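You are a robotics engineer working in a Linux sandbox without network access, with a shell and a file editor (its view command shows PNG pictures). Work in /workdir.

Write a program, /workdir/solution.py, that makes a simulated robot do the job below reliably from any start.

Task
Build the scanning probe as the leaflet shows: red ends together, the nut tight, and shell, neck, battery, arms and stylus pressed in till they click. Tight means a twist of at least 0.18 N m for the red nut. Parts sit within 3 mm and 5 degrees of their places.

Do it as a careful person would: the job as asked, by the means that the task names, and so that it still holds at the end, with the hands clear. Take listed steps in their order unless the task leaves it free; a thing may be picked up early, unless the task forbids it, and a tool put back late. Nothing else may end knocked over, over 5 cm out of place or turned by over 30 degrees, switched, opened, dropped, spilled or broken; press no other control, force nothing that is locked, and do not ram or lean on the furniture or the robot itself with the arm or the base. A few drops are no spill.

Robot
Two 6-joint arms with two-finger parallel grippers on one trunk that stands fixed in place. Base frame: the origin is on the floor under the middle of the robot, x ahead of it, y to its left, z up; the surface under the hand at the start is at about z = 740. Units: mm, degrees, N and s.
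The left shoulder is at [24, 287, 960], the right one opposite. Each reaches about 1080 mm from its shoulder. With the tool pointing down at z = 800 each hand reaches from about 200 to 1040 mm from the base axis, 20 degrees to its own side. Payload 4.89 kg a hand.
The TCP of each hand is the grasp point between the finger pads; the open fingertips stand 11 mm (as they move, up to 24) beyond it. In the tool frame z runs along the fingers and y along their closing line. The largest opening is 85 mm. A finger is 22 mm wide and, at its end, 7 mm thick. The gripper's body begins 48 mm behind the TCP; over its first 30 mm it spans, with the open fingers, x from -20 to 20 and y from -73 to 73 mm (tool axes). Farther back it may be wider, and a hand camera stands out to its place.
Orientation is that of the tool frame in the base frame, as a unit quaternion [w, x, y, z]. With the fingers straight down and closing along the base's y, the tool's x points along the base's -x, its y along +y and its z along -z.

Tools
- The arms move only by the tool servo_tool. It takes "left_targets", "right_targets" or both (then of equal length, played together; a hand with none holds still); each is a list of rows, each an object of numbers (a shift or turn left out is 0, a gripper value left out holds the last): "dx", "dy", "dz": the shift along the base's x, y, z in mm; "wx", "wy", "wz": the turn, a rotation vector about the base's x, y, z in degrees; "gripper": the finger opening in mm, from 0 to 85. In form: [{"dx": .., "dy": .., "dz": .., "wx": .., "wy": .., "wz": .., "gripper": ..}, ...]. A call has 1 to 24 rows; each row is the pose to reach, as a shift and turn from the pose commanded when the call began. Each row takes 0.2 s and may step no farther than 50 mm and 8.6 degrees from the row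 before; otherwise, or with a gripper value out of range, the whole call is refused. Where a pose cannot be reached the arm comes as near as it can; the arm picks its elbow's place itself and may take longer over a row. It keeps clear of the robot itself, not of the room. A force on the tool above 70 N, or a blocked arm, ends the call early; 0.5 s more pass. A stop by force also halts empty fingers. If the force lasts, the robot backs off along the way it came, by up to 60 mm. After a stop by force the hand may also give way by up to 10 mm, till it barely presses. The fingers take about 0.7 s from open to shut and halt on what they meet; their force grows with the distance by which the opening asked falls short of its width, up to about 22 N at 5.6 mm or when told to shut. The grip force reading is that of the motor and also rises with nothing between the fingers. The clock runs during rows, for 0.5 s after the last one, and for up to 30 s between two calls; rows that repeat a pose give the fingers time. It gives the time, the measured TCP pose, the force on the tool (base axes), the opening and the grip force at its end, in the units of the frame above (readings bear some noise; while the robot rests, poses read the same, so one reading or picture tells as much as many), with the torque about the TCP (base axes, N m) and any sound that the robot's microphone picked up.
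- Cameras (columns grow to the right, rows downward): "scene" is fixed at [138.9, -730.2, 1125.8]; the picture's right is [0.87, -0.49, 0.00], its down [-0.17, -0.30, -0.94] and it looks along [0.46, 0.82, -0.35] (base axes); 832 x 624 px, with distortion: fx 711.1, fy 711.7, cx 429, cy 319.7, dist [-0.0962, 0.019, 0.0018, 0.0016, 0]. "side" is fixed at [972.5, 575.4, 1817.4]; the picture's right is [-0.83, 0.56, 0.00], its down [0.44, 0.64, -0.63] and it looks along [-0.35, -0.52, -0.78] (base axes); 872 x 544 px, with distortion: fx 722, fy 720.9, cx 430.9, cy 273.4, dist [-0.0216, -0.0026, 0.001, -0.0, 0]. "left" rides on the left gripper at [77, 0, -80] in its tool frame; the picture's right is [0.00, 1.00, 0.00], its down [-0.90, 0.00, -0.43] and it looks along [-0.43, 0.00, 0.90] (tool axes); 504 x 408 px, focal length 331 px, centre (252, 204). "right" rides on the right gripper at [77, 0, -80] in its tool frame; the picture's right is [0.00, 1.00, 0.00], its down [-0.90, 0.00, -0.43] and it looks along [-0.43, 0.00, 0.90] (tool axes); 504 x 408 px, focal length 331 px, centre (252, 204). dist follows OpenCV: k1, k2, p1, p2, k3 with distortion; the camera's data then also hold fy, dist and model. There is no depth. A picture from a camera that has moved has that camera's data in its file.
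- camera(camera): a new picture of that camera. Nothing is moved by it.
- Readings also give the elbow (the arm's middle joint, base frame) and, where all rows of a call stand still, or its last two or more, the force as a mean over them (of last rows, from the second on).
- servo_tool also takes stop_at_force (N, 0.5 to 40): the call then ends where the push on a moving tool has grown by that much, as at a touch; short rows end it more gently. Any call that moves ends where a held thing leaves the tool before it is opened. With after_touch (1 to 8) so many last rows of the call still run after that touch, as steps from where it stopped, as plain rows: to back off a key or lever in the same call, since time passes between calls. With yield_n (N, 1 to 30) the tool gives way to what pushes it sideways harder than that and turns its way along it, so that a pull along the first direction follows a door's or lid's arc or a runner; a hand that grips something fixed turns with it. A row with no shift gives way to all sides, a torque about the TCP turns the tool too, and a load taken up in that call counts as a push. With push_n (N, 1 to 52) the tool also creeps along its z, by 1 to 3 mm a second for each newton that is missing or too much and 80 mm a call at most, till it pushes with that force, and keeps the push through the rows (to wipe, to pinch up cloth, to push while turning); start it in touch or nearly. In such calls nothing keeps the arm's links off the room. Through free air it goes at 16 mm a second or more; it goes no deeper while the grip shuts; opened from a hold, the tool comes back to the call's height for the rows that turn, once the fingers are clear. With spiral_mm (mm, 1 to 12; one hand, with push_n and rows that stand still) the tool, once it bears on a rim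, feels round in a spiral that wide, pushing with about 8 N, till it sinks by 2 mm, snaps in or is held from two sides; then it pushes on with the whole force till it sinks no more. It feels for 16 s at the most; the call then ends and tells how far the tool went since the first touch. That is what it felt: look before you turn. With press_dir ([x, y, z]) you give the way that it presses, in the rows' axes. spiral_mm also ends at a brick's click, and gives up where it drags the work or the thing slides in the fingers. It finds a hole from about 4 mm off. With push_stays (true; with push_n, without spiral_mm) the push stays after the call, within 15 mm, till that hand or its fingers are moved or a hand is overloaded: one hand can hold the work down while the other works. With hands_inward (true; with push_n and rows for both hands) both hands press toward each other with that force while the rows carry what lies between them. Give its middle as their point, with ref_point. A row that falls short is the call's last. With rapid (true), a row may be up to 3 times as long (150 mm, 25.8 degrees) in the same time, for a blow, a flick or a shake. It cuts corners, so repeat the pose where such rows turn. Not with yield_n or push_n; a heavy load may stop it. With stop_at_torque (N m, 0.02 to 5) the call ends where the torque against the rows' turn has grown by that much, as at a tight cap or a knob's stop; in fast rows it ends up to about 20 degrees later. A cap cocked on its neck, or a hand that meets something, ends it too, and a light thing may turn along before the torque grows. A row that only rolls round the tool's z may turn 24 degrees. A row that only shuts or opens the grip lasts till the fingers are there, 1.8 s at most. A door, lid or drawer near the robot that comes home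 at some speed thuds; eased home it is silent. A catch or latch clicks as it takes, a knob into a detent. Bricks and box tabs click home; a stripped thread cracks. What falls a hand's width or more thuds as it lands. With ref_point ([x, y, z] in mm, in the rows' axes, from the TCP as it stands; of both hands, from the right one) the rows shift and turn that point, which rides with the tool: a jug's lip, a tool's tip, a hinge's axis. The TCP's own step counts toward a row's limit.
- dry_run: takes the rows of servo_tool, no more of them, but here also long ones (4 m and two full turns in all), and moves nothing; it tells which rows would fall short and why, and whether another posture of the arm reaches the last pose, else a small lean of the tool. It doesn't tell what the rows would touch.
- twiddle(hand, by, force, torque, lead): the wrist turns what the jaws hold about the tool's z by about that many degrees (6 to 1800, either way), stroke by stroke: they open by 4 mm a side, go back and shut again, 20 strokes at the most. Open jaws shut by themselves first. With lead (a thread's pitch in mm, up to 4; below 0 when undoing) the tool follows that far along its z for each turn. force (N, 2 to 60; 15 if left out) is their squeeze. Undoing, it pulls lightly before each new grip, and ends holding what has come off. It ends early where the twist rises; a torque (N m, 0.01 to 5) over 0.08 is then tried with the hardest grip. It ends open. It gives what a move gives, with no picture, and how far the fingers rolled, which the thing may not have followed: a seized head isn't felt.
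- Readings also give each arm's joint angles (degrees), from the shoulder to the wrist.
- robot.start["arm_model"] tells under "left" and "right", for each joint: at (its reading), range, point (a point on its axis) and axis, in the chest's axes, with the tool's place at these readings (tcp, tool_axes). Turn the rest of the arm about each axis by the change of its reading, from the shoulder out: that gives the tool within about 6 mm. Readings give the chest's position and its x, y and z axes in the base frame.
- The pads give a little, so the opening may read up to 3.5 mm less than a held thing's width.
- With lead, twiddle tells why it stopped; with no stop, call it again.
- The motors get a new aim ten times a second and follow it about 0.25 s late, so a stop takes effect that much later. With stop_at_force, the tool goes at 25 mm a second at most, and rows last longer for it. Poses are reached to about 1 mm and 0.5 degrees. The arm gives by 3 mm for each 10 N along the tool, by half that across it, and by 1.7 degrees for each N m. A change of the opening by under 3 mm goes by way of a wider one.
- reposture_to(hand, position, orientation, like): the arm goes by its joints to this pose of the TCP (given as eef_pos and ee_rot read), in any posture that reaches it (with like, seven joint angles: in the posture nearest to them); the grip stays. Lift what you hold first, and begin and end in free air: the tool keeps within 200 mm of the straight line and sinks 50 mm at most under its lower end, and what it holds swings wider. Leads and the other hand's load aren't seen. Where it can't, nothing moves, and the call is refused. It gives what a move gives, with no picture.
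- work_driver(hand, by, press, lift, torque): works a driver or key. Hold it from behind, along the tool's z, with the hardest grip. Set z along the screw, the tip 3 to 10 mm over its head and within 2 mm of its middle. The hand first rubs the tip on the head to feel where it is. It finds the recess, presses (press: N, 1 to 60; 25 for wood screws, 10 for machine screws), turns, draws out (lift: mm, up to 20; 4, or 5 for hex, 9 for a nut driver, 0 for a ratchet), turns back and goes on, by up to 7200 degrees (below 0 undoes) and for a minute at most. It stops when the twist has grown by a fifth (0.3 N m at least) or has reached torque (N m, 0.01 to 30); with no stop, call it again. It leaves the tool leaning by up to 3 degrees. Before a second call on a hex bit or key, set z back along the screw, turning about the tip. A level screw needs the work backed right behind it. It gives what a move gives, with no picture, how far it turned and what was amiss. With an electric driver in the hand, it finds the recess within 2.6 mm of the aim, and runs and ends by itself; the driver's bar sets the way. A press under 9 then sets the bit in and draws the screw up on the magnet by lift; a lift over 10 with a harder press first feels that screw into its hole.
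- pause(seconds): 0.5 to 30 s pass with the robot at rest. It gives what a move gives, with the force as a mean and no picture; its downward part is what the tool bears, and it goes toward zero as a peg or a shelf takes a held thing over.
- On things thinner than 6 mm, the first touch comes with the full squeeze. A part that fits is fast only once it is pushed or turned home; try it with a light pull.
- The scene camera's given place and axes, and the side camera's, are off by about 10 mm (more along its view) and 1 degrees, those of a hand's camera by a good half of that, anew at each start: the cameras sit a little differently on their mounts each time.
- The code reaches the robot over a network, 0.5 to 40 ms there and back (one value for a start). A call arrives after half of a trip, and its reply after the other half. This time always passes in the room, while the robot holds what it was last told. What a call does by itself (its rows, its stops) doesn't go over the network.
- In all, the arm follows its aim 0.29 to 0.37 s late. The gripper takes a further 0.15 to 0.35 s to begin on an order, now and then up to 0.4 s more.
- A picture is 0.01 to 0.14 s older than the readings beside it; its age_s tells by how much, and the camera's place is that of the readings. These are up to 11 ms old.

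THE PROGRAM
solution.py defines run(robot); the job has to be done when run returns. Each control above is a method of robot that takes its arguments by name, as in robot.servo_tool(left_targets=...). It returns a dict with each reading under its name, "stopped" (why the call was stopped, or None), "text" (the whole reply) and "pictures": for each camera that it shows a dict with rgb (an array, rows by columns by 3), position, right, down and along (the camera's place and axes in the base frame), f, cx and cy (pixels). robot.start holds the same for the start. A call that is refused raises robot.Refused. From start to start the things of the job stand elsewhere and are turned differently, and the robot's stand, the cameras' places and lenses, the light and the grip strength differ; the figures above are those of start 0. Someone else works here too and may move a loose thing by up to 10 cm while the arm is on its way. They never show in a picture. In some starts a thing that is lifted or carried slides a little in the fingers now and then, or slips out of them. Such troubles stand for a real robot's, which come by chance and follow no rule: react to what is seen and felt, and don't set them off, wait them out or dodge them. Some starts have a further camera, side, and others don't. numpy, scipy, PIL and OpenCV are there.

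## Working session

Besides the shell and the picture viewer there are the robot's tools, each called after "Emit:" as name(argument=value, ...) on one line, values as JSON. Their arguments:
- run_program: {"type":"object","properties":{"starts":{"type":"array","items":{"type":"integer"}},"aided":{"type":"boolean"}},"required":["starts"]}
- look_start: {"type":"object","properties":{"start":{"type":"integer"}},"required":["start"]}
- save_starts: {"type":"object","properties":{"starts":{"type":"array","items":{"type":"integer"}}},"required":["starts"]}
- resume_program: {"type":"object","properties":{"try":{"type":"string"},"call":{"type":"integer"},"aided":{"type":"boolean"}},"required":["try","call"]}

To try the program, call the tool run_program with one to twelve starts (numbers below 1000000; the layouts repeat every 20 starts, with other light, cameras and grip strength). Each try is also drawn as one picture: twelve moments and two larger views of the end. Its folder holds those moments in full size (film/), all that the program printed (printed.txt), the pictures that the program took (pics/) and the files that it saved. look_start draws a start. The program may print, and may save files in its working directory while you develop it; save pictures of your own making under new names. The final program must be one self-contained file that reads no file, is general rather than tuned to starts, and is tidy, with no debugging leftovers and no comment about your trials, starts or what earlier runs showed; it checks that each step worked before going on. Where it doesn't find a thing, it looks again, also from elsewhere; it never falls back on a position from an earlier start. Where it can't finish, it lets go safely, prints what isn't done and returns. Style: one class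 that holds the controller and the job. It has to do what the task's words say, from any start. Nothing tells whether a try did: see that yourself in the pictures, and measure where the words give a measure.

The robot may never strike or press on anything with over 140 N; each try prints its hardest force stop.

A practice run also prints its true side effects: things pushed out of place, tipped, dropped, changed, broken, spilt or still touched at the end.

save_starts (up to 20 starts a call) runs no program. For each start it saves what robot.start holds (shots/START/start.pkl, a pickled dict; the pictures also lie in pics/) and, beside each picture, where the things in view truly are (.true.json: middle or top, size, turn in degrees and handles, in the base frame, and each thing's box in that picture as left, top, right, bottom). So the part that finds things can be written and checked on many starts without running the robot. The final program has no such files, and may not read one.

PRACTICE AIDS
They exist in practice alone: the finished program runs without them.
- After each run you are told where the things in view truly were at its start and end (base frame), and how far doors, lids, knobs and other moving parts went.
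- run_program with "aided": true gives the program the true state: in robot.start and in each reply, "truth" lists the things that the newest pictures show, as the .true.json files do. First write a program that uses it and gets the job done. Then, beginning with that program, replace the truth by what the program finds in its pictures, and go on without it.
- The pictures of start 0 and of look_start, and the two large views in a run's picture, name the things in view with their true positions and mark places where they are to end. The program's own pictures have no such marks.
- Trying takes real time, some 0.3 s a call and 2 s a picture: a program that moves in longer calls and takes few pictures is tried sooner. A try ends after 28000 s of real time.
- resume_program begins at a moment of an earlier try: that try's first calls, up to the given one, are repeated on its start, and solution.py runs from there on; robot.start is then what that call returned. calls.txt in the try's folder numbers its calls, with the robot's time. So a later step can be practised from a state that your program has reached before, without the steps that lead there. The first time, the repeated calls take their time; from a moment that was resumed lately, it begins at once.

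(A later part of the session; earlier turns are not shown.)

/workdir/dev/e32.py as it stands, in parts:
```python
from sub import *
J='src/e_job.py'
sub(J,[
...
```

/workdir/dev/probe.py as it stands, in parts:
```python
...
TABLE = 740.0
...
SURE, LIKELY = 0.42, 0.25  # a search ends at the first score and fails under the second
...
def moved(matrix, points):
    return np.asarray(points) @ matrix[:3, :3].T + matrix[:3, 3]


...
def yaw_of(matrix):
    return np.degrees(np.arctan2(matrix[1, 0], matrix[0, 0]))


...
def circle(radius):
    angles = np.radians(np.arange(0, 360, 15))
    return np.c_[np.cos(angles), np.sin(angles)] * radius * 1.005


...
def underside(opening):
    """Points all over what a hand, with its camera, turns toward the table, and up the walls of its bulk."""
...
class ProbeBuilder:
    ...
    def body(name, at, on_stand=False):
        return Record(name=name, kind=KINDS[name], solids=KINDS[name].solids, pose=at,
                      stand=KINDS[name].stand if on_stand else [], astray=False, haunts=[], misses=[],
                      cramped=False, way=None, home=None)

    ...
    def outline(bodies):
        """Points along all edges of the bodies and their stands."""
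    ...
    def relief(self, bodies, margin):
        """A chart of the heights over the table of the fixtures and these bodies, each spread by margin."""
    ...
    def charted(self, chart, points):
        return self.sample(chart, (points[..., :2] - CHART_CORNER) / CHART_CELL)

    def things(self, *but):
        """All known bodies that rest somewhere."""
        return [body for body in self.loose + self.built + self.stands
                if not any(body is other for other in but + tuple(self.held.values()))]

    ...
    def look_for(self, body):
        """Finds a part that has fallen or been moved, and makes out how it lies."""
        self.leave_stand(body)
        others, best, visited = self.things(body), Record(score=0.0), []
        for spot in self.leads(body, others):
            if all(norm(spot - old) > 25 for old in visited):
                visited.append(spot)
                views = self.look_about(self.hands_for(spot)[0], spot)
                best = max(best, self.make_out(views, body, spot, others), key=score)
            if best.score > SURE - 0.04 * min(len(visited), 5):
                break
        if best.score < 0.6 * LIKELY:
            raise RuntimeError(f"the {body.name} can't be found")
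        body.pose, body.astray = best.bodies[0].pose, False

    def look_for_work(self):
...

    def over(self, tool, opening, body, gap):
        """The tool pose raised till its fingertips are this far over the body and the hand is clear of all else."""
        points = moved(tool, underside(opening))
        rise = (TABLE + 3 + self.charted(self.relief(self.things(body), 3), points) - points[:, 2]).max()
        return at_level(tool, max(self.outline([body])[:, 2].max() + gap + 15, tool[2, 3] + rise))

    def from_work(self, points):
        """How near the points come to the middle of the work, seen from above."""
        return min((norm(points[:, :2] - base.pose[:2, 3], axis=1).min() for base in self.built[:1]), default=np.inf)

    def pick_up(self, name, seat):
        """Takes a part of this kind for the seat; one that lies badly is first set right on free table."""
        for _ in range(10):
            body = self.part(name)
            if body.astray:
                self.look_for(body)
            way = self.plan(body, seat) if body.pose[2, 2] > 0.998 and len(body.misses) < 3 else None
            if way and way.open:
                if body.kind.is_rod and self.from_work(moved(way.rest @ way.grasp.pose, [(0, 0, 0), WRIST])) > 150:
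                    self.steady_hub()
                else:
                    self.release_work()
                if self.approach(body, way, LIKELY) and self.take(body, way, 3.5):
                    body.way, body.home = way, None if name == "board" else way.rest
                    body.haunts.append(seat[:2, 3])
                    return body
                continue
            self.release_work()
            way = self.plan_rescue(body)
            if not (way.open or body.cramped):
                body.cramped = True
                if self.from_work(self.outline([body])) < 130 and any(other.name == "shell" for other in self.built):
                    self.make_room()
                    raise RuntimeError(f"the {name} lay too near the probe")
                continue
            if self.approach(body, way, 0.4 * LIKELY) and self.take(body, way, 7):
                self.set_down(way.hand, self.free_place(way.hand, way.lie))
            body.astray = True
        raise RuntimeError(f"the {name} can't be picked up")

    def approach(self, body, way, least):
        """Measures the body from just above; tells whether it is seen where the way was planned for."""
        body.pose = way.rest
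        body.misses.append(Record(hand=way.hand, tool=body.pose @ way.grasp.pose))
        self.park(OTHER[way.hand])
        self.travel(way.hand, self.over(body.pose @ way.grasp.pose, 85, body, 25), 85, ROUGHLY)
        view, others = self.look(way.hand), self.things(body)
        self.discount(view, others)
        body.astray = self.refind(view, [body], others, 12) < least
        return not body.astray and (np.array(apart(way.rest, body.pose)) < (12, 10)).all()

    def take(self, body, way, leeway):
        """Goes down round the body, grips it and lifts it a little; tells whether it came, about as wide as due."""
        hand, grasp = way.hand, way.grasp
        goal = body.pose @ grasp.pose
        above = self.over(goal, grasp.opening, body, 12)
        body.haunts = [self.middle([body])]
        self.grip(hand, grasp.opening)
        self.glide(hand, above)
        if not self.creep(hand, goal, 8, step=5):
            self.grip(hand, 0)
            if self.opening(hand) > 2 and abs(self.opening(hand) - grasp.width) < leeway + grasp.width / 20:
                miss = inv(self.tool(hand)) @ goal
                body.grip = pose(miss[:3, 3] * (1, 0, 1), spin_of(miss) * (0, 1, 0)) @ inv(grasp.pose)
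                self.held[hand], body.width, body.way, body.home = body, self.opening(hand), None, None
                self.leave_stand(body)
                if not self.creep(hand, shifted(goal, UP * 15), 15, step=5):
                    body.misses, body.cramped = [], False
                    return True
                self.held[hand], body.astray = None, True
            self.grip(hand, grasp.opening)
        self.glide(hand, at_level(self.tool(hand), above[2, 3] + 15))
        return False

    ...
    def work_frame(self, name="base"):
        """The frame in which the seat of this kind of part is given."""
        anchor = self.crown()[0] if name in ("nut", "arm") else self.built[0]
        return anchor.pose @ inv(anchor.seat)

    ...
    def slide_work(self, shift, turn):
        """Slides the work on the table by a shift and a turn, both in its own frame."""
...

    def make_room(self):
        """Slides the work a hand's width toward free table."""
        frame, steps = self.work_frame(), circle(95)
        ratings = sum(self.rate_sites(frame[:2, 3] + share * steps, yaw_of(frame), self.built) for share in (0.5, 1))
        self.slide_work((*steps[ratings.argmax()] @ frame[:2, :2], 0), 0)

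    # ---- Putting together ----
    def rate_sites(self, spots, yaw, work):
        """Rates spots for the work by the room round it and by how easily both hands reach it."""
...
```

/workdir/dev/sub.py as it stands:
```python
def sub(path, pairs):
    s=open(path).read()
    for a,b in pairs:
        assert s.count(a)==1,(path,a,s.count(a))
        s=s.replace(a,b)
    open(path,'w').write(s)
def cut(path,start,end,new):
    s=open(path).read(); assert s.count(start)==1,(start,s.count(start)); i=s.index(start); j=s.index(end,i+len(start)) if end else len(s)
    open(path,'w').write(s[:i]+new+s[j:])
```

```bash
cd /workdir/dev; awk '$1>=1276 && $1<=1306' ../runs/027_start9037/log.txt | cut -c1-250; grep -n "TRUTH scanner" ../runs/027_start9037/log.txt | tail -8
```

```text
1276.1     . l  [551.2  91.5 871.3] [  -0.2   -0.2 -144.3] n19 g85 err [-0.8  0.7  1.3] 0.4 F [ 0.   0.5 -0.4] T [-0.01, 0.01, -0.01] w 85.3 
1276.1     LOOK 156 left
1276.1    make_out stylus [515.3  64.7] 0.40 [519.   25.4 748.4] y-81.2 up [0. 0. 1.]
1276.1   rescue stylus left -167.8 [519.   25.4 748.4] y-81.2 up [0. 0. 1.] -> [-0.  0.  1.] at [520.1  18.5 751.7] [ 35.  -81.2] w 6 13
1276.1   > approach stylus 0.1
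1288.5    . l  [522.3   6.7 842.5] [  0.2  35.2 -81.3] n16 g85 err [ 0.5 -0.4  1.2] 0.3 F [-0.5  0.2 -0.1] T [-0.02, 0.05, -0.04] w 85.3 
1290.0    . l  [522.3   8.5 810.6] [  0.2  35.2 -81.3] n4 g85 err [ 0.5  1.4 -0.9] 0.3 F [-0.2 -0.4 -0.5] T [-0.01, 0.0, 0.02] w 85.3 
1290.0    LOOK 157 left
1290.0    refind 157 stylus 0.72 [518.9  25.5 748.4] y-81.5 d [-0.2 -0.1 -0. ] [-0.  -0.  -0.3]
1290.0   < approach True
1290.0   > take stylus 7
1292.0    . l  [522.2   6.  812.8] [ -0.   34.9 -81.2] n1 g13 err [ 0.3 -1.5  1.5] 0.2 F [-0.1 -3.7  3.3] T [-0.04, 0.03, 0.08] w 13.3 
1293.5    . l  [521.4   7.8 783.2] [  0.   35.  -81.3] n4 gNone err [-0.2  0.5 -0.7] 0.1 F [ 0.8 -1.  -1.1] T [0.02, -0.04, -0.03] w 13.6 
1295.4    . l  [522.    6.4 768.8] [  0.   35.  -81.3] n6 gNone err [ 0.4 -0.9  0.7] 0.1 F [ 0.2  0.  -0.1] T [-0.01, 0.0, 0.0] w 12.9 force=8.0
1296.7    . l  [522.    6.4 768.8] [  0.   35.  -81.3] n1 g0 err [ 0.4 -0.9  0.7] 0.1 F [-0.1 -0.  -0. ] T [0.02, -0.03, -0.02] w 0.0 
1297.9    . l  [522.    6.4 768.8] [  0.   35.  -81.3] n1 g13 err [ 0.4 -0.9  0.7] 0.1 F [-0.   0.1  0.1] T [-0.03, 0.02, -0.02] w 12.9 
1299.4    . l  [523.9   5.1 799.1] [  0.   35.  -81.3] n4 gNone err [ 1.9 -1.3  0.2] 0.0 F [-0.2  0.2 -0.9] T [0.01, -0.02, 0.02] w 12.9 
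1299.4   < take False
1299.4   > look_for stylus
1299.4    > look_round left
1300.9     . l  [521.9   6.3 837. ] [  0.   35.  -81.3] n4 gNone err [-0.6  0.2 -0.9] 0.0 F [0.  0.6 0. ] T [0.02, 0.01, 0.01] w 12.9 
1305.0     . l  [ 515.1   65.1 1050.6] [ 0.1 14.   0. ] n17 g85 err [-0.1  0.8  0.6] 0.1 F [-0.1  0.3  0. ] T [-0.01, -0.01, -0.03] w 85.1 
1305.0     TRUTH scanner base [469. 100. 770.] -101.0 tilt 73
1305.0     TRUTH scanner shell [493.  87. 778.] -101.0 tilt 73
1305.0     LOOK 158 left
1305.0    search stylus 0.16 [531.2  63.1 748.4] y50.2 up [ 0. -0.  1.]
1305.0    > look_about left
181: 202.8    TRUTH scanner neck [720.  64. 754.] -132.0 tilt 90
279: 297.1     TRUTH scanner neck [ 489. -120.  790.] -163.0 tilt 0
320: 344.6  TRUTH scanner neck [ 489. -121.  843.] -161.0 tilt 0
341: 365.1    TRUTH scanner neck [ 507. -270.  790.] 179.0 tilt 0
703: 865.3     TRUTH scanner base [461.  85. 755.] -87.0 tilt 0
704: 865.3     TRUTH scanner shell [461.  77. 782.] -87.0 tilt 0
1021:1305.0     TRUTH scanner base [469. 100. 770.] -101.0 tilt 73
1022:1305.0     TRUTH scanner shell [493.  87. 778.] -101.0 tilt 73
```

```bash
cd /workdir/dev; cat > e33.py <<'EOF'
from sub import *
J='src/e_job.py'
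sub(J,[
('''    def over(self, tool, opening, body, gap):
        """The tool pose raised till its fingertips are this far over the body and the hand is clear of all else."""
        points = moved(tool, underside(opening))
        rise = (TABLE + 3 + self.charted(self.relief(self.things(body), 3), points) - points[:, 2]).max()
''','''    def over(self, tool, openings, body, gap):
        """The tool pose raised till the fingertips are this far over the body and, at each opening, clear of all."""
        points = moved(tool, np.concatenate([underside(opening) for opening in openings]))
        rise = (TABLE + 4 + self.charted(self.relief(self.things(body), 6), points) - points[:, 2]).max()
'''),
('self.over(body.pose @ way.grasp.pose, 85, body, 25)','self.over(body.pose @ way.grasp.pose, range(85, 0, -20), body, 25)'),
('self.over(goal, grasp.opening, body, 12)','self.over(goal, [grasp.opening], body, 12)'),
('''            if not (way.open or body.cramped):
                body.cramped = True
                if self.from_work(self.outline([body])) < 130 and any(other.name == "shell" for other in self.built):
                    self.make_room()
                    raise RuntimeError(f"the {name} lay too near the probe")
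                continue
''','''            if not body.cramped and (len(body.misses) > 1 or not way.open):
                self.make_room(body)
                continue
'''),
('''        if best.score < 0.6 * LIKELY:
            raise RuntimeError(f"the {body.name} can't be found")
''','''        if best.score < 0.6 * LIKELY:
            self.make_room(body)
            raise RuntimeError(f"the {body.name} can't be found")
'''),
('''    def make_room(self):
        """Slides the work a hand's width toward free table."""
        frame, steps = self.work_frame(), circle(95)
        ratings = sum(self.rate_sites(frame[:2, 3] + share * steps, yaw_of(frame), self.built) for share in (0.5, 1))
        self.slide_work((*steps[ratings.argmax()] @ frame[:2, :2], 0), 0)
''','''    def make_room(self, body):
        """Notes that the body is hard to get at; if the work is near it, slides that a hand's width away, once."""
        first, body.cramped = not body.cramped, True
        if first and self.from_work(self.outline([body])) < 130 and any(other.name == "shell" for other in self.built):
            frame, steps = self.work_frame(), circle(95)
            ratings = sum(self.rate_sites(frame[:2, 3] + way, yaw_of(frame), self.built) for way in (steps / 2, steps))
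            self.slide_work((*steps[ratings.argmax()] @ frame[:2, :2], 0), 0)
            raise RuntimeError(f"the {body.name} lay too near the probe")
'''),
])
EOF
python3 e33.py; sh mk.sh; awk 'length>120' probe.py; python3 -c "import probe"; cat wrapper.py; cmp wrapper.py ../solution.py && echo wrapper in place
```

```text
import sys; sys.path.insert(0,'/workdir/dev')
import logged
def run(robot): logged.run(robot)
wrapper in place
```

Emit:
run_program(starts=[9024,9037,154,155], aided=true)

```text
start 9024: the program ran to its end; ended at 1453 s after 712 calls; force stops 0; side effects: none; picture: runs/028_start9024/film.png
truly, at the start (base frame, mm): scanner base middle [599.0, -40.0, 755.0], turned 74.0 degrees; laser module middle [681.0, -18.0, 755.0], turned 52.0 degrees; camera module middle [453.0, -116.0, 755.0], turned -98.0 degrees; circuit board middle [540.0, 152.0, 759.0], turned -90.0 degrees; target hub middle [540.0, -282.0, 751.0], turned -53.0 degrees; scanner shell middle [663.0, 190.0, 765.0], turned 151.0 degrees; scanner neck middle [730.0, 34.0, 790.0], turned -154.0 degrees; grey battery middle [425.0, 112.0, 753.0], turned -95.0 degrees; red nut middle [414.0, -28.0, 748.0], turned -35.0 degrees; probe stylus middle [534.0, -386.0, 764.0], turned -90.0 degrees; target arm middle [652.0, -205.0, 763.0], turned -90.0 degrees; target arm middle [652.0, -255.0, 763.0], turned -90.0 degrees; target arm middle [652.0, -306.0, 763.0], turned -90.0 degrees; target arm middle [652.0, -356.0, 763.0], turned -90.0 degrees; battery carton middle [830.0, 330.0, 770.0], turned -84.0 degrees; scanner leaflet middle [901.0, 7.0, 873.0], turned -98.0 degrees
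truly, at the end (base frame, mm): scanner base middle [478.0, 14.0, 755.0], turned -90.0 degrees; laser module middle [681.0, -18.0, 755.0], turned 52.0 degrees; camera module middle [453.0, -116.0, 755.0], turned -98.0 degrees; circuit board middle [540.0, 152.0, 759.0], turned -90.0 degrees; target hub middle [445.0, 240.0, 751.0], turned 80.0 degrees; scanner shell middle [478.0, 6.0, 782.0], turned -89.0 degrees; scanner neck middle [745.0, 31.0, 790.0], turned -115.0 degrees; grey battery middle [655.0, 120.0, 753.0], turned -16.0 degrees; red nut middle [550.0, -165.0, 748.0], turned 3.0 degrees; probe stylus middle [411.0, -240.0, 748.0], turned 4.0 degrees; target arm middle [686.0, -106.0, 749.0], turned 100.0 degrees; target arm middle [521.0, -256.0, 749.0], turned -91.0 degrees; target arm middle [652.0, -306.0, 763.0], turned -90.0 degrees; target arm middle [652.0, -356.0, 763.0], turned -90.0 degrees; scanner leaflet middle [901.0, 7.0, 873.0], turned -98.0 degrees; battery carton middle [830.0, 330.0, 770.0], turned -84.0 degrees
Mishap: the base has slipped.
Mishap: the left hand was stopped: stopped in row 3 (left hand): the held thing left the tool; the commanded pose is now the measured one.
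Mishap: the stylus has slipped.
Mishap: the stylus lay too near the probe.
Mishap: the arm has slipped.
Mishap: the nut has slipped.
Mishap: the hub has slipped.
Mishap: the arm sits askew in the fingers.
Mishap: the battery has slipped.
Mishap: the neck has slipped.
stylus:1/90 arm:1/90 nut:0/0 hub:1/180 arm:1/90 battery:1/0 neck:1/0
t 1452.9 real 1565 built 2 {'snap': 1} twist 0.0

start 9037: the program ran to its end; ended at 1604 s after 603 calls; force stops 0; side effects: sc hub on the floor; picture: runs/028_start9037/film.png
truly, at the start (base frame, mm): scanner base middle [563.0, 97.0, 755.0], turned -77.0 degrees; laser module middle [626.0, 369.0, 755.0], turned 24.0 degrees; camera module middle [758.0, 209.0, 755.0], turned 119.0 degrees; circuit board middle [640.0, 302.0, 759.0], turned -90.0 degrees; target hub middle [596.0, -85.0, 751.0], turned 73.0 degrees; scanner shell middle [510.0, 287.0, 765.0], turned 108.0 degrees; scanner neck middle [695.0, 67.0, 790.0], turned -83.0 degrees; grey battery middle [804.0, 97.0, 753.0], turned 94.0 degrees; red nut middle [639.0, 72.0, 748.0], turned 97.0 degrees; probe stylus middle [634.0, -236.0, 764.0], turned -90.0 degrees; target arm middle [752.0, -55.0, 763.0], turned -90.0 degrees; target arm middle [752.0, -105.0, 763.0], turned -90.0 degrees; target arm middle [752.0, -156.0, 763.0], turned -90.0 degrees; target arm middle [752.0, -206.0, 763.0], turned -90.0 degrees
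truly, at the end (base frame, mm): scanner base middle [526.0, 147.0, 755.0], turned -90.0 degrees; laser module middle [626.0, 369.0, 755.0], turned 24.0 degrees; camera module middle [758.0, 209.0, 755.0], turned 119.0 degrees; circuit board middle [640.0, 302.0, 759.0], turned -90.0 degrees; target hub middle [453.0, 56.0, 11.0], turned -52.0 degrees; scanner shell middle [526.0, 139.0, 782.0], turned -91.0 degrees; scanner neck middle [505.0, -271.0, 790.0], turned 175.0 degrees; grey battery middle [804.0, 97.0, 753.0], turned 94.0 degrees; red nut middle [637.0, 72.0, 748.0], turned 98.0 degrees; probe stylus middle [428.0, -179.0, 748.0], turned -13.0 degrees; target arm middle [752.0, -55.0, 763.0], turned -90.0 degrees; target arm middle [752.0, -105.0, 763.0], turned -90.0 degrees; target arm middle [752.0, -156.0, 763.0], turned -90.0 degrees; target arm middle [752.0, -206.0, 763.0], turned -90.0 degrees; scanner leaflet middle [997.0, -33.0, 873.0], turned -96.0 degrees; module carton middle [950.0, -370.0, 770.0], turned -95.0 degrees
Mishap: the neck has slipped.
Mishap: the stylus has slipped.
Mishap: the hub has slipped.
Mishap: the hub lay too near the probe.
FAILED Timeout()
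t 1603.7 real 1769 built 2 {'snap': 1, 'thud': 2} twist 0.0

start 154: the program ran to its end; ended at 959 s after 416 calls; force stops 0; side effects: none; picture: runs/028_start154/film.png
truly, at the start (base frame, mm): scanner base middle [724.0, -83.0, 755.0], turned 74.0 degrees; laser module middle [834.0, 122.0, 755.0], turned -4.0 degrees; camera module middle [629.0, -239.0, 755.0], turned -167.0 degrees; circuit board middle [640.0, 152.0, 759.0], turned -90.0 degrees; target hub middle [591.0, -19.0, 751.0], turned -174.0 degrees; scanner shell middle [717.0, 156.0, 765.0], turned -89.0 degrees; scanner neck middle [406.0, -199.0, 790.0], turned -122.0 degrees; grey battery middle [554.0, 225.0, 753.0], turned -100.0 degrees; red nut middle [587.0, 66.0, 748.0], turned 15.0 degrees; probe stylus middle [634.0, -386.0, 764.0], turned -90.0 degrees; target arm middle [752.0, -205.0, 763.0], turned -90.0 degrees; target arm middle [752.0, -255.0, 763.0], turned -90.0 degrees; target arm middle [752.0, -306.0, 763.0], turned -90.0 degrees; target arm middle [752.0, -356.0, 763.0], turned -90.0 degrees
truly, at the end (base frame, mm): scanner base middle [469.0, 77.0, 755.0], turned -90.0 degrees; laser module middle [468.0, 120.0, 776.0], turned -27.0 degrees; camera module middle [469.0, 35.0, 776.0], turned -90.0 degrees; circuit board middle [468.0, 77.0, 777.0], turned -89.0 degrees; target hub middle [468.0, 110.0, 874.0], turned -180.0 degrees; scanner shell middle [469.0, 69.0, 782.0], turned -90.0 degrees; scanner neck middle [468.0, 109.0, 849.0], turned 180.0 degrees; grey battery middle [469.0, 42.0, 812.0], turned -90.0 degrees; red nut middle [468.0, 109.0, 893.0], turned -78.0 degrees; probe stylus middle [469.0, -39.0, 780.0],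 turned 0.0 degrees; target arm middle [526.0, 110.0, 874.0], turned 90.0 degrees; target arm middle [468.0, 167.0, 874.0], turned -180.0 degrees; target arm middle [411.0, 110.0, 874.0], turned -90.0 degrees; target arm middle [468.0, 52.0, 874.0], turned 0.0 degrees
The probe is built.
t 959.2 real 1511 built 14 {'snap': 8} twist -0.5

start 155: the program ran to its end; ended at 1080 s after 483 calls; force stops 0; side effects: none; picture: runs/028_start155/film.png
truly, at the start (base frame, mm): scanner base middle [515.0, 206.0, 755.0], turned -51.0 degrees; laser module middle [699.0, 78.0, 755.0], turned -80.0 degrees; camera module middle [731.0, 202.0, 755.0], turned 16.0 degrees; circuit board middle [590.0, 302.0, 759.0], turned -90.0 degrees; target hub middle [394.0, -208.0, 751.0], turned 100.0 degrees; scanner shell middle [705.0, 360.0, 765.0], turned 85.0 degrees; scanner neck middle [638.0, 12.0, 790.0], turned -148.0 degrees; grey battery middle [560.0, 13.0, 753.0], turned -75.0 degrees; red nut middle [646.0, 146.0, 748.0], turned -20.0 degrees; probe stylus middle [584.0, -236.0, 764.0], turned -90.0 degrees; target arm middle [702.0, -55.0, 763.0], turned -90.0 degrees; target arm middle [702.0, -105.0, 763.0], turned -90.0 degrees; target arm middle [702.0, -156.0, 763.0], turned -90.0 degrees; target arm middle [702.0, -206.0, 763.0], turned -90.0 degrees; module carton middle [900.0, -370.0, 770.0], turned -95.0 degrees; scanner leaflet middle [925.0, 70.0, 873.0], turned -90.0 degrees
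truly, at the end (base frame, mm): scanner base middle [438.0, 141.0, 755.0], turned -89.0 degrees; laser module middle [437.0, 184.0, 776.0], turned -76.0 degrees; camera module middle [439.0, 100.0, 776.0], turned -89.0 degrees; circuit board middle [438.0, 141.0, 777.0], turned -89.0 degrees; target hub middle [438.0, 174.0, 874.0], turned 91.0 degrees; scanner shell middle [438.0, 133.0, 782.0], turned -90.0 degrees; scanner neck middle [438.0, 173.0, 849.0], turned -90.0 degrees; grey battery middle [438.0, 106.0, 812.0], turned 90.0 degrees; red nut middle [438.0, 173.0, 893.0], turned -41.0 degrees; probe stylus middle [439.0, 25.0, 780.0], turned 0.0 degrees; target arm middle [495.0, 174.0, 874.0], turned 91.0 degrees; target arm middle [437.0, 231.0, 874.0], turned -179.0 degrees; target arm middle [381.0, 173.0, 874.0], turned -89.0 degrees; target arm middle [439.0, 116.0, 874.0], turned 1.0 degrees
Mishap: the hub has slipped.
The probe is built.
t 1080.2 real 1611 built 14 {'thud': 1, 'snap': 8} twist 0.3
```

```bash
cd /workdir/dev; grep -n "TRIAL\|TRUTH\|make_room\|thud\|! " ../runs/028_start9037/log.txt | cut -c1-200 | sed -n 1,60p
```

```text
5:   4.7    TRUTH probe stylus [ 634. -236.  764.] -90.0 tilt 90
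6:   4.7    TRUTH target arm [752. -55. 763.] -90.0 tilt 90
7:   4.7    TRUTH target arm [ 752. -105.  763.] -90.0 tilt 90
8:   4.7    TRUTH target arm [ 752. -156.  763.] -90.0 tilt 90
9:   4.7    TRUTH target arm [ 752. -206.  763.] -90.0 tilt 90
95: 121.9    TRUTH scanner base [459.  81. 755.] -90.0 tilt 0
120: 150.1     TRUTH scanner shell [529.  73. 834.] -90.0 tilt 0
137: 161.4     TRUTH scanner shell [459.  72. 782.] -90.0 tilt 0
144: 161.4  TRIAL neck
181: 203.6    TRUTH scanner neck [712.  64. 754.] 175.0 tilt 90
279: 297.5     TRUTH scanner neck [ 520. -180.  790.] -165.0 tilt 0
306: 331.9  TRUTH scanner neck [ 521. -179.  845.] -165.0 tilt 0
318: 342.5  TRIAL END neck True 181
319: 342.5  TRIAL stylus
327: 352.9    TRUTH scanner neck [ 505. -271.  790.] 175.0 tilt 0
344: 371.6     TRUTH probe stylus [ 644. -235.  761.] -84.0 tilt 102
380: 424.9     TRUTH probe stylus [ 429. -180.  748.] -12.0 tilt 90
422: 481.5    TRUTH probe stylus [506. 150. 748.] -12.0 tilt 90
543: 605.4  TRUTH probe stylus [ 428. -182.  801.] -13.0 tilt 90
555: 616.6  TRIAL END stylus True 274
556: 616.6  TRIAL hub
581: 649.3  . l pause [405.7  41.2 819.9] [  0.5  -0.4 -17.4]  F [ 0.1 -0.   0.1] T [-0.03, -0.03, -0.04] w 54.8 conds=0.7 heard: thud, thud
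589: 656.2    TRUTH target hub [453.  56.  11.] -52.0 tilt 0
846:1232.1    > make_room hub
862:1263.4       TRUTH scanner base [526. 147. 755.] -90.0 tilt 0
863:1263.4       TRUTH scanner shell [526. 139. 782.] -91.0 tilt 0
866:1263.4     ! make_room RuntimeError('the hub lay too near the probe')
867:1263.4    ! look_for RuntimeError('the hub lay too near the probe')
1058:    ok=b.insist(trial,name,seat); b.log('TRIAL END',name,ok,round(b.state['time']-t0))
```

```bash
cd /workdir/dev; grep -n "TRIAL\|make_room\|thud\|! " ../runs/028_start9024/log.txt | cut -c1-200 | sed -n 1,70p
```

```text
93: 121.2    ! set_down RuntimeError('the base has slipped')
94: 121.2   ! set_base RuntimeError('the base has slipped')
100: 123.0    ! look_round RuntimeError('the left hand was stopped: stopped in row 3 (left hand): the held thing left the tool; the commanded pose is now the measured one')
252: 233.7  TRIAL stylus
363: 331.6   > make_room stylus
383: 363.0    ! make_room RuntimeError('the stylus lay too near the probe')
384: 363.0   ! pick_up RuntimeError('the stylus lay too near the probe')
488: 444.4  TRIAL END stylus True 211
489: 444.4  TRIAL arm
617: 556.8  TRIAL END arm True 112
618: 556.8  TRIAL nut
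785: 717.6  TRIAL END nut True 161
786: 717.6  TRIAL hub
932: 856.4  TRIAL END hub True 139
933: 856.4  TRIAL arm
965: 886.0   ! check_grip RuntimeError('the arm sits askew in the fingers')
1157:1166.6  TRIAL END arm True 310
1158:1166.6  TRIAL battery
1315:1341.9  TRIAL END battery True 175
1316:1341.9  TRIAL neck
1432:1452.9  TRIAL END neck True 111
```

```bash
cd /workdir/dev; sed -n 556,592p ../runs/028_start9037/log.txt | cut -c1-220; echo; sed -n 84,104p ../runs/028_start9024/log.txt | cut -c1-260; echo; sed -n 950,968p ../runs/028_start9024/log.txt | cut -c1-220
```

```text
 616.6  TRIAL hub
 616.6  > pick_up hub
 616.6   plan hub left 32.6 [596.  -85.2 740. ] y-17.6 [459.4 112.5 863.6] y-0.3
 616.6   > approach hub 0.25
 618.2    . r  [ 428.4 -174.9  849.5] [ -0.3 -39.7  77.6] n4 gNone err [-0.6  0.2 -0.2] 0.1 F [ 0.  -0.2 -0.6] T [-0.01, -0.03, 0.01] w 27.7 
 622.7    . r  [ 418.9 -480.7 1019.7] [-0.1 -0.1 -0.2] n19 g85 err [-1.1 -0.7 -0.3] 0.3 F [ 0.   0.  -0.2] T [-0.01, 0.0, 0.0] w 84.5 
 627.2    . l  [595.3 -84.3 838.4] [  0.1   0.  -17.4] n18 g85 err [-0.7  0.9  0.4] 0.2 F [-0.8  0.8 -0.3] T [-0.01, -0.01, 0.01] w 84.6 
 628.6    . l  [596.1 -85.2 803.8] [  0.1   0.  -17.4] n4 g85 err [0.1 0.  1.6] 0.2 F [-0.5  0.4  0.9] T [-0.03, -0.02, 0.01] w 84.6 
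 628.6    LOOK 70 left
 628.6    refind 70 hub 0.89 [596.1 -85.1 740. ] y-17.3 d [0.1 0.2 0. ] [-0.  -0.   0.2]
 628.6   < approach True
 628.6   > take hub 3.5
 630.0    . l  [596.2 -85.2 803.7] [  0.1   0.  -17.4] n1 g60 err [0.2 0.  1.1] 0.2 F [ 0.1 -0.1  0. ] T [-0.01, 0.01, 0.0] w 60.1 
 631.5    . l  [595.9 -84.1 788.8] [  0.1   0.  -17.4] n4 gNone err [-0.2  1.  -0.4] 0.1 F [ 0.1  1.5 -0.5] T [-0.01, 0.01, 0.01] w 60.1 
 633.6    . l  [595.4 -85.3 766. ] [  0.1   0.  -17.4] n7 gNone err [-0.7 -0.2 -0.3] 0.1 F [0.3 0.2 0.2] T [-0.03, 0.0, -0.02] w 60.1 force=8.0
 635.6    . l  [595.7 -84.8 765.6] [  0.   -0.  -17.4] n1 g0 err [-0.4  0.3 -0.7] 0.1 F [ 0.3 -0.3  0.4] T [0.0, 0.0, 0.02] w 45.7 
 637.3    . l  [595.6 -84.8 780.8] [  0.   -0.  -17.4] n5 gNone err [-0.5  0.3 -0.5] 0.1 F [-0.3  0.1 -1.5] T [0.01, -0.03, -0.01] w 45.7 force=15.0
 637.3   < take True
 638.8  . l  [596.3 -84.5 785.1] [  0.   -0.  -17.4] n4 gNone err [ 0.2  0.6 -0.5] 0.1 F [-0.4 -0.3 -0.2] T [-0.06, -0.01, -0.01] w 45.7 
 640.7  . l  [520.7 -34.9 784.7] [  0.   -0.  -17.4] n6 gNone err [ 0.6 -0.4 -0.9] 0.1 F [-0.5  0.4 -1. ] T [-0.04, -0.01, -0.02] w 45.7 
 642.4  . l  [521.4 -34.2 851.8] [  0.   -0.  -17.4] n5 gNone err [1.1 0.4 0.4] 0.0 F [ 0.  -0.3 -2.1] T [0.0, 0.02, -0.04] w 45.7 
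 644.5  . l  [407.5  41.8 852. ] [  0.   -0.  -17.4] n7 gNone err [1.4 0.4 0.6] 0.1 F [ 0.1 -0.5 -1.4] T [0.01, 0.0, 0.0] w 45.7 
 646.0  . l  [405.7  41.2 819.9] [  0.4  -0.3 -17.2] n4 gNone err [-0.4 -0.2  3.8] 0.5 F [-2.1  1.6  6.8] T [0.12, -0.19, 0.04] w 45.7 
 646.0  DROP hub
 648.1  . l  [405.7  41.2 819.9] [  0.5  -0.4 -17.2]  F [-0.1 -0.  -0. ] T [0.0, 0.02, 0.01] w 54.8 
 649.3  . l pause [405.7  41.2 819.9] [  0.5  -0.4 -17.4]  F [ 0.1 -0.   0.1] T [-0.03, -0.03, -0.04] w 54.8 conds=0.7 heard: thud, thud
 650.8  . l  [405.7  41.2 819.9] [  0.5  -0.4 -17.4] n1 g0 err [-0.3 -0.1  2.8] 0.5 F [-0.1  0.2 -0.1] T [0.01, -0.02, 0.04] w 0.4 
 650.8  > recover 
 651.6   . l  [405.7  41.2 819.9] [  0.5  -0.4 -17.4] n1 g0 err [-0.3 -0.1  2.8] 0.5 F [-0.1 -0.1  0.1] T [-0.02, -0.03, 0.03] w 0.4 
 651.6  > take_stock
 651.6   > look_round left
 653.2    . l  [404.9  41.3 846.1] [  0.1  -0.1 -17.4] n4 gNone err [-1.1 -0.  -2.2] 0.1 F [-0.5  0.2 -0.1] T [0.0, 0.0, -0.02] w 0.4 
 656.2    . l  [ 479.3  332.9 1048.3] [-0.2 14.1  0.1] n12 g85 err [-0.7  2.9 -1.7] 0.3 F [ 0.1 -0.5 -0.3] T [0.0, -0.03, -0.01] w 85.3 
 656.2    TRUTH target hub [453.  56.  11.] -52.0 tilt 0
 656.2    LOOK 71 left
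 658.8    . l  [ 698.9  327.9 1049.3] [-0.2 14.1  0.1] n9 g85 err [-1.1 -2.1 -0.7] 0.3 F [ 0.9  0.6 -0.6] T [0.0, -0.01, 0.0] w 85.3 
 658.8    LOOK 72 left

 108.1     . l  [599.6 -40.3 762. ] [-0.  -0.3 73.7] n1 g0 err [ 0.7 -0.6 -0.5] 0.3 F [-0.7  0.6  0.8] T [0.12, -0.11, -0.09] w 56.1 
 109.7     . l  [599.2 -40.1 777.5] [-0.  -0.3 73.7] n5 gNone err [ 0.3 -0.4  0. ] 0.3 F [ 0.1  0.3 -3.9] T [0.0, 0.01, -0.04] w 56.1 force=15.0
 109.7    < take True
 109.7   > set_down left
 111.1    . l  [599.2 -39.8 812.2] [-0.  -0.3 73.7] n4 gNone err [ 0.3 -0.1 -0.3] 0.3 F [ 0.3  0.3 -2.8] T [0.01, 0.03, -0.04] w 56.1 
 114.6    . l  [585.1 -24.7 812.8] [-0.2 -0.1 -8. ] n14 gNone err [0.6 0.  0.3] 0.3 F [-0.8  0.1 -4.3] T [0.02, -0.01, 0.0] w 56.1 
 118.0    . l  [570.3  -9.8 812.1] [ -0.1  -0.2 -90.2] n14 gNone err [ 0.3 -0.1 -0.4] 0.2 F [ 0.1  0.5 -3.8] T [0.03, -0.01, 0.02] w 56.1 
 119.4    . l  [570.3  -9.9 811.8] [ -0.1  -0.2 -90.2] n4 gNone err [ 0.3 -0.2 -0.6] 0.2 F [ 0.4  0.8 -3.9] T [0.0, 0.0, 0.0] w 56.1 
 121.2    . l  [570.7  -9.7 793.8] [  0.   -0.3 -90.2] n11 gNone err [ 0.7 -0.  23.8] 0.2 F [0.8 1.2 4.3] T [0.01, 0.03, 0.01] w 0.3 force=6.0 stopped in row 6 (left hand): FORCE now lies on the row's line, as far along as the tool got
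 121.2    ! set_down RuntimeError('the base has slipped')
 121.2   ! set_base RuntimeError('the base has slipped')
 121.2  > recover 
 122.0   . l  [570.7  -9.7 793.8] [  0.   -0.3 -90.2] n1 g0 err [0. 0. 0.] 0.0 F [-0.1  1.   4.5] T [0.02, 0.0, 0.01] w 0.3 
 122.0  > take_stock
 122.0   > look_round left
 123.0    . l  [571.1  -8.8 800.5] [  0.   -0.3 -90. ] n4 gNone err [  0.4   0.9 -32.3] 0.2 F [ 0.6  0.5 -0.6] T [0.03, 0.06, 0.0] w 0.3  stopped in row 3 (left hand): the held thing left the tool; the commanded pose is now the measured one
 123.0    ! look_round RuntimeError('the left hand was stopped: stopped in row 3 (left hand): the held thing left the tool; the commanded pose is now the measured one')
 123.0  > recover 
 123.0  > take_stock
 123.0   > look_round left
 124.5    . l  [570.5  -9.8 832.5] [  0.   -0.3 -90.2] n4 gNone err [-0.6 -1.  -0.3] 0.2 F [ 0.3  0.  -0.9] T [0.01, 0.0, 0.07] w 0.3 

 872.2  . r  [ 640.8 -255.9  810.6] [  0.1 -29.9  -0.1] n4 gNone err [-0.9 -1.   0.4] 0.2 F [-0.4  0.4 -0.1] T [-0.02, 0.0, -0.03] w 13.8 
 874.2  . r  [ 581.9 -124.3  809. ] [  0.1 -30.   -0.2] n7 gNone err [ 0.1 -0.1 -1.2] 0.1 F [-1.6  0.1  0.4] T [-0.02, 0.03, 0.0] w 13.8 
 875.8  . r  [ 581.6 -122.8  855.4] [  0.1 -30.   -0.2] n5 gNone err [-0.2  1.5  1.1] 0.1 F [-0.3  0.5  0.6] T [-0.02, -0.01, 0.02] w 13.8 
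 878.0  . r  [503.7  46.5 854.7] [  0.  -30.   -0.1] n8 gNone err [ 0.3 -0.1  0.4] 0.0 F [-1.  -0.2  0.3] T [0.0, 0.01, 0.01] w 13.8 
 879.5  . r  [503.9  46.5 838.2] [  0.1 -30.   -0.2] n4 gNone err [ 0.5 -0.1  0.1] 0.1 F [ 0.6 -0.3 -0.5] T [-0.01, -0.01, 0.0] w 13.8 
 879.5  DROP arm
 880.7  . l  [ 418.3  478.9 1020.9] [-0.1 -0.1  0. ]  F [0.1 0.1 0. ] T [0.05, -0.02, -0.02] w 84.9 
 881.9  . l pause [ 418.3  478.9 1020.9] [-0.1 -0.1  0. ]  F [-0.1 -0.2 -0.1] T [0.0, 0.0, 0.02] w 84.9 conds=0.7
 883.1  . r  [503.9  46.5 838.2] [  0.1 -30.   -0.2] n1 g0 err [ 0.4 -0.1  0.1] 0.1 F [-0.2  0.1  0.1] T [-0.03, -0.02, 0.0] w 18.3 
 884.5  . r  [503.2  46.5 854.6] [  0.  -30.   -0.1] n4 gNone err [-0.3 -0.1  0.4] 0.1 F [0.2 0.6 0.8] T [0.04, 0.0, 0.01] w 18.3 
 886.0  . r  [503.1  46.5 878.7] [  0.1 -30.   -0.2] n4 gNone err [-0.4 -0.1  0.6] 0.1 F [-0.1 -1.   0.2] T [0.0, -0.03, 0.0] w 18.3 
 886.0  TRUTH target arm [524.  42. 821.] -84.0 tilt 32
 886.0  LOOK 121 right
 886.0  > check_grip arm
 886.0   fit 121 arm 1 0.22 [558.5  46.3 865.1] y-0.2 d [0. 0. 0.] [-0. -0.  0.]
 886.0   ! check_grip RuntimeError('the arm sits askew in the fingers')
 886.0  > recover 
 886.9   . r  [503.1  46.5 878.6] [  0.1 -30.   -0.2] n1 g0 err [-0.3 -0.1  0.3] 0.1 F [0.  0.1 0. ] T [0.04, -0.01, -0.01] w 18.3 
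 886.9   > put_aside right
```

Emit:
run_program(starts=[5014,5015,156,157], aided=true)

```text
start 5014: the program ran to its end; ended at 1492 s after 646 calls; force stops 0; side effects: none; picture: runs/029_start5014/film.png
truly, at the start (base frame, mm): scanner base middle [724.0, -83.0, 755.0], turned 74.0 degrees; laser module middle [834.0, 122.0, 755.0], turned -4.0 degrees; camera module middle [630.0, -239.0, 755.0], turned -167.0 degrees; circuit board middle [640.0, 152.0, 759.0], turned -90.0 degrees; target hub middle [591.0, -19.0, 751.0], turned -174.0 degrees; scanner shell middle [717.0, 156.0, 765.0], turned -89.0 degrees; scanner neck middle [406.0, -199.0, 790.0], turned -122.0 degrees; grey battery middle [554.0, 226.0, 753.0], turned -100.0 degrees; red nut middle [587.0, 67.0, 748.0], turned 15.0 degrees; probe stylus middle [634.0, -386.0, 764.0], turned -90.0 degrees; target arm middle [752.0, -204.0, 763.0], turned -90.0 degrees; target arm middle [752.0, -254.0, 763.0], turned -90.0 degrees; target arm middle [752.0, -306.0, 763.0], turned -90.0 degrees; target arm middle [752.0, -356.0, 763.0], turned -90.0 degrees
truly, at the end (base frame, mm): scanner base middle [469.0, 79.0, 755.0], turned -90.0 degrees; laser module middle [468.0, 122.0, 776.0], turned -28.0 degrees; camera module middle [469.0, 37.0, 776.0], turned -90.0 degrees; circuit board middle [468.0, 79.0, 777.0], turned -90.0 degrees; target hub middle [469.0, 111.0, 874.0], turned 180.0 degrees; scanner shell middle [469.0, 71.0, 782.0], turned -90.0 degrees; scanner neck middle [469.0, 111.0, 849.0], turned -180.0 degrees; grey battery middle [469.0, 44.0, 812.0], turned -90.0 degrees; red nut middle [469.0, 111.0, 893.0], turned -130.0 degrees; probe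 stylus middle [468.0, -37.0, 780.0], turned 0.0 degrees; target arm middle [526.0, 111.0, 874.0], turned 90.0 degrees; target arm middle [469.0, 169.0, 874.0], turned 180.0 degrees; target arm middle [411.0, 111.0, 874.0], turned -90.0 degrees; target arm middle [469.0, 54.0, 874.0], turned 0.0 degrees
Mishap: the battery has slipped.
Mishap: the arm has slipped.
Mishap: the arm has slipped.
The probe is built.
t 1491.6 real 2126 built 14 {'thud': 1, 'snap': 8} twist 0.1

start 5015: the program ran to its end; ended at 1838 s after 868 calls; force stops 0; side effects: none; picture: runs/029_start5015/film.png
truly, at the start (base frame, mm): scanner base middle [515.0, 206.0, 755.0], turned -51.0 degrees; laser module middle [699.0, 78.0, 755.0], turned -80.0 degrees; camera module middle [731.0, 202.0, 755.0], turned 16.0 degrees; circuit board middle [590.0, 302.0, 759.0], turned -90.0 degrees; target hub middle [394.0, -208.0, 751.0], turned 100.0 degrees; scanner shell middle [705.0, 360.0, 765.0], turned 85.0 degrees; scanner neck middle [638.0, 12.0, 790.0], turned -148.0 degrees; grey battery middle [560.0, 13.0, 753.0], turned -75.0 degrees; red nut middle [646.0, 146.0, 748.0], turned -20.0 degrees; probe stylus middle [584.0, -236.0, 764.0], turned -90.0 degrees; target arm middle [702.0, -55.0, 763.0], turned -90.0 degrees; target arm middle [702.0, -105.0, 763.0], turned -90.0 degrees; target arm middle [702.0, -156.0, 763.0], turned -90.0 degrees; target arm middle [702.0, -206.0, 763.0], turned -90.0 degrees
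truly, at the end (base frame, mm): scanner base middle [439.0, 137.0, 755.0], turned -88.0 degrees; laser module middle [438.0, 180.0, 776.0], turned -72.0 degrees; camera module middle [441.0, 95.0, 776.0], turned -88.0 degrees; circuit board middle [439.0, 137.0, 777.0], turned -88.0 degrees; target hub middle [439.0, 170.0, 874.0], turned -179.0 degrees; scanner shell middle [440.0, 129.0, 782.0], turned -89.0 degrees; scanner neck middle [439.0, 169.0, 849.0], turned -89.0 degrees; grey battery middle [440.0, 102.0, 812.0], turned 91.0 degrees; red nut middle [439.0, 169.0, 893.0], turned -58.0 degrees; probe stylus middle [442.0, 21.0, 780.0], turned 1.0 degrees; target arm middle [496.0, 170.0, 874.0], turned 91.0 degrees; target arm middle [438.0, 227.0, 874.0], turned -179.0 degrees; target arm middle [381.0, 169.0, 874.0], turned -89.0 degrees; target arm middle [440.0, 112.0, 874.0], turned 1.0 degrees
Mishap: the base has slipped.
Mishap: the board has slipped.
Mishap: the camera has slipped.
Mishap: the neck has slipped.
Mishap: the nut has slipped.
Mishap: the arm has slipped.
Mishap: the arm has slipped.
The probe is built.
t 1837.7 real 2453 built 14 {'thud': 1, 'snap': 8} twist -0.4

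start 156: the program ran to its end; ended at 964 s after 434 calls; force stops 0; side effects: none; picture: runs/029_start156/film.png
truly, at the start (base frame, mm): scanner base middle [636.0, 178.0, 755.0], turned -170.0 degrees; laser module middle [768.0, 37.0, 755.0], turned 141.0 degrees; camera module middle [714.0, 20.0, 755.0], turned -22.0 degrees; circuit board middle [590.0, 302.0, 759.0], turned -90.0 degrees; target hub middle [583.0, -353.0, 751.0], turned -140.0 degrees; scanner shell middle [619.0, 411.0, 765.0], turned 3.0 degrees; scanner neck middle [536.0, -1.0, 790.0], turned -107.0 degrees; grey battery middle [685.0, 303.0, 753.0], turned 96.0 degrees; red nut middle [645.0, 17.0, 748.0], turned -101.0 degrees; probe stylus middle [584.0, -236.0, 764.0], turned -90.0 degrees; target arm middle [702.0, -55.0, 763.0], turned -90.0 degrees; target arm middle [702.0, -105.0, 763.0], turned -90.0 degrees; target arm middle [702.0, -156.0, 763.0], turned -90.0 degrees; target arm middle [702.0, -206.0, 763.0], turned -90.0 degrees; module carton middle [900.0, -370.0, 770.0], turned -95.0 degrees; battery carton middle [880.0, 480.0, 770.0], turned -84.0 degrees
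truly, at the end (base frame, mm): scanner base middle [441.0, 140.0, 755.0], turned -89.0 degrees; laser module middle [440.0, 183.0, 776.0], turned 149.0 degrees; camera module middle [442.0, 98.0, 776.0], turned -89.0 degrees; circuit board middle [440.0, 140.0, 777.0], turned -89.0 degrees; target hub middle [440.0, 172.0, 874.0], turned 1.0 degrees; scanner shell middle [441.0, 132.0, 782.0], turned -89.0 degrees; scanner neck middle [440.0, 172.0, 849.0], turned -89.0 degrees; grey battery middle [441.0, 105.0, 812.0], turned -89.0 degrees; red nut middle [440.0, 172.0, 893.0], turned -58.0 degrees; probe stylus middle [443.0, 24.0, 780.0], turned 1.0 degrees; target arm middle [498.0, 173.0, 874.0], turned 91.0 degrees; target arm middle [439.0, 230.0, 874.0], turned -179.0 degrees; target arm middle [383.0, 171.0, 874.0], turned -89.0 degrees; target arm middle [442.0, 115.0, 874.0], turned 1.0 degrees
The probe is built.
t 963.9 real 1558 built 14 {'snap': 8} twist 0.0

start 157: the program ran to its end; ended at 1057 s after 481 calls; force stops 0; side effects: none; picture: runs/029_start157/film.png
truly, at the start (base frame, mm): scanner base middle [563.0, 97.0, 755.0], turned -77.0 degrees; laser module middle [626.0, 369.0, 755.0], turned 24.0 degrees; camera module middle [758.0, 209.0, 755.0], turned 119.0 degrees; circuit board middle [640.0, 302.0, 759.0], turned -90.0 degrees; target hub middle [596.0, -85.0, 751.0], turned 73.0 degrees; scanner shell middle [510.0, 287.0, 765.0], turned 108.0 degrees; scanner neck middle [695.0, 67.0, 790.0], turned -83.0 degrees; grey battery middle [804.0, 97.0, 753.0], turned 94.0 degrees; red nut middle [639.0, 72.0, 748.0], turned 97.0 degrees; probe stylus middle [634.0, -236.0, 764.0], turned -90.0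 degrees; target arm middle [752.0, -55.0, 763.0], turned -90.0 degrees; target arm middle [752.0, -105.0, 763.0], turned -90.0 degrees; target arm middle [752.0, -156.0, 763.0], turned -90.0 degrees; target arm middle [752.0, -206.0, 763.0], turned -90.0 degrees; module carton middle [950.0, -370.0, 770.0], turned -95.0 degrees
truly, at the end (base frame, mm): scanner base middle [460.0, 81.0, 755.0], turned -90.0 degrees; laser module middle [459.0, 124.0, 776.0], turned -22.0 degrees; camera module middle [460.0, 39.0, 776.0], turned 0.0 degrees; circuit board middle [459.0, 81.0, 777.0], turned -90.0 degrees; target hub middle [460.0, 113.0, 874.0], turned 90.0 degrees; scanner shell middle [460.0, 73.0, 782.0], turned -90.0 degrees; scanner neck middle [460.0, 113.0, 849.0], turned -90.0 degrees; grey battery middle [460.0, 46.0, 812.0], turned -90.0 degrees; red nut middle [460.0, 113.0, 893.0], turned 81.0 degrees; probe stylus middle [460.0, -35.0, 780.0], turned 0.0 degrees; target arm middle [517.0, 113.0, 874.0], turned 90.0 degrees; target arm middle [460.0, 171.0, 874.0], turned 180.0 degrees; target arm middle [402.0, 113.0, 874.0], turned -90.0 degrees; target arm middle [460.0, 56.0, 874.0], turned 0.0 degrees
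The probe is built.
t 1057.0 real 1639 built 14 {'snap': 8} twist -0.2
```

```bash
cd /workdir/dev; export OMP_NUM_THREADS=1; python3 t_off.py 028_start154 028_start155 029_start156 029_start157 029_start5014 029_start5015 2>&1 | cut -c1-220 | tail -60; grep -n "False\|look_for\|! " ../runs/029_start157/log.txt | cut -c1-160 | head -20
```

```text
laser 6 mean [-0.2 -0.1 -9.8] sd [0.2 0.4 0.4] feelers [1, 1, 1, 1, 2, 1]
board 6 mean [  0.1  -0.  -12.1] sd [0.4 0.4 0.3] feelers [1, 1, 7, 1, 1, 1]
camera 6 mean [ -0.4   0.1 -10.2] sd [0.4 0.2 0.2] feelers [1, 1, 1, 1, 1, 2]
shell 6 mean [-0.1 -0.3 -8.5] sd [0.3 0.3 0.1] feelers [1, 1, 1, 1, 1, 1]
neck 6 mean [ -0.2  -0.  -10.9] sd [0.2 0.2 0.1] feelers [2, 1, 3, 1, 2, 1]
    t154 r 0 2 [  0.1   0.1 -10.9]
    t155 l 0 1 [ -0.4   0.2 -10.8]
    t156 l 0 3 [ -0.5  -0.3 -11. ]
    t157 l 0 1 [  0.1  -0.2 -11. ]
    5014 r 0 2 [ -0.2   0.1 -11.1]
    5015 l 0 1 [  0.   -0.2 -10.7]
battery 6 mean [-0.1 -0.  -8.9] sd [0.2 0.3 0.2] feelers [1, 1, 1, 6, 1, 2]
hub 6 mean [ -0.1   0.2 -23. ] sd [0.3 0.3 0.4] feelers [1, 1, 1, 1, 1, 1]
nut 6 mean [ -0.2   0.1 -10.4] sd [0.3 0.3 0.2] feelers [1, 1, 1, 1, 1, 1]
arm 24 mean [14.5  0.1  0.5] sd [0.4 0.4 0.2] feelers [1, 1, 1, 1, 1, 1, 1, 1, 1, 4, 1, 1, 1, 1, 2, 1, 4, 1, 1, 1, 1, 2, 1, 1]
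stylus 6 mean [12.1  0.   0. ] sd [0.5 0.3 0.2] feelers [1, 1, 1, 1, 1, 1]
883: 917.1     < take False
897: 927.7     < take False
911: 939.1     < take False
940: 975.0     > look_for stylus
```

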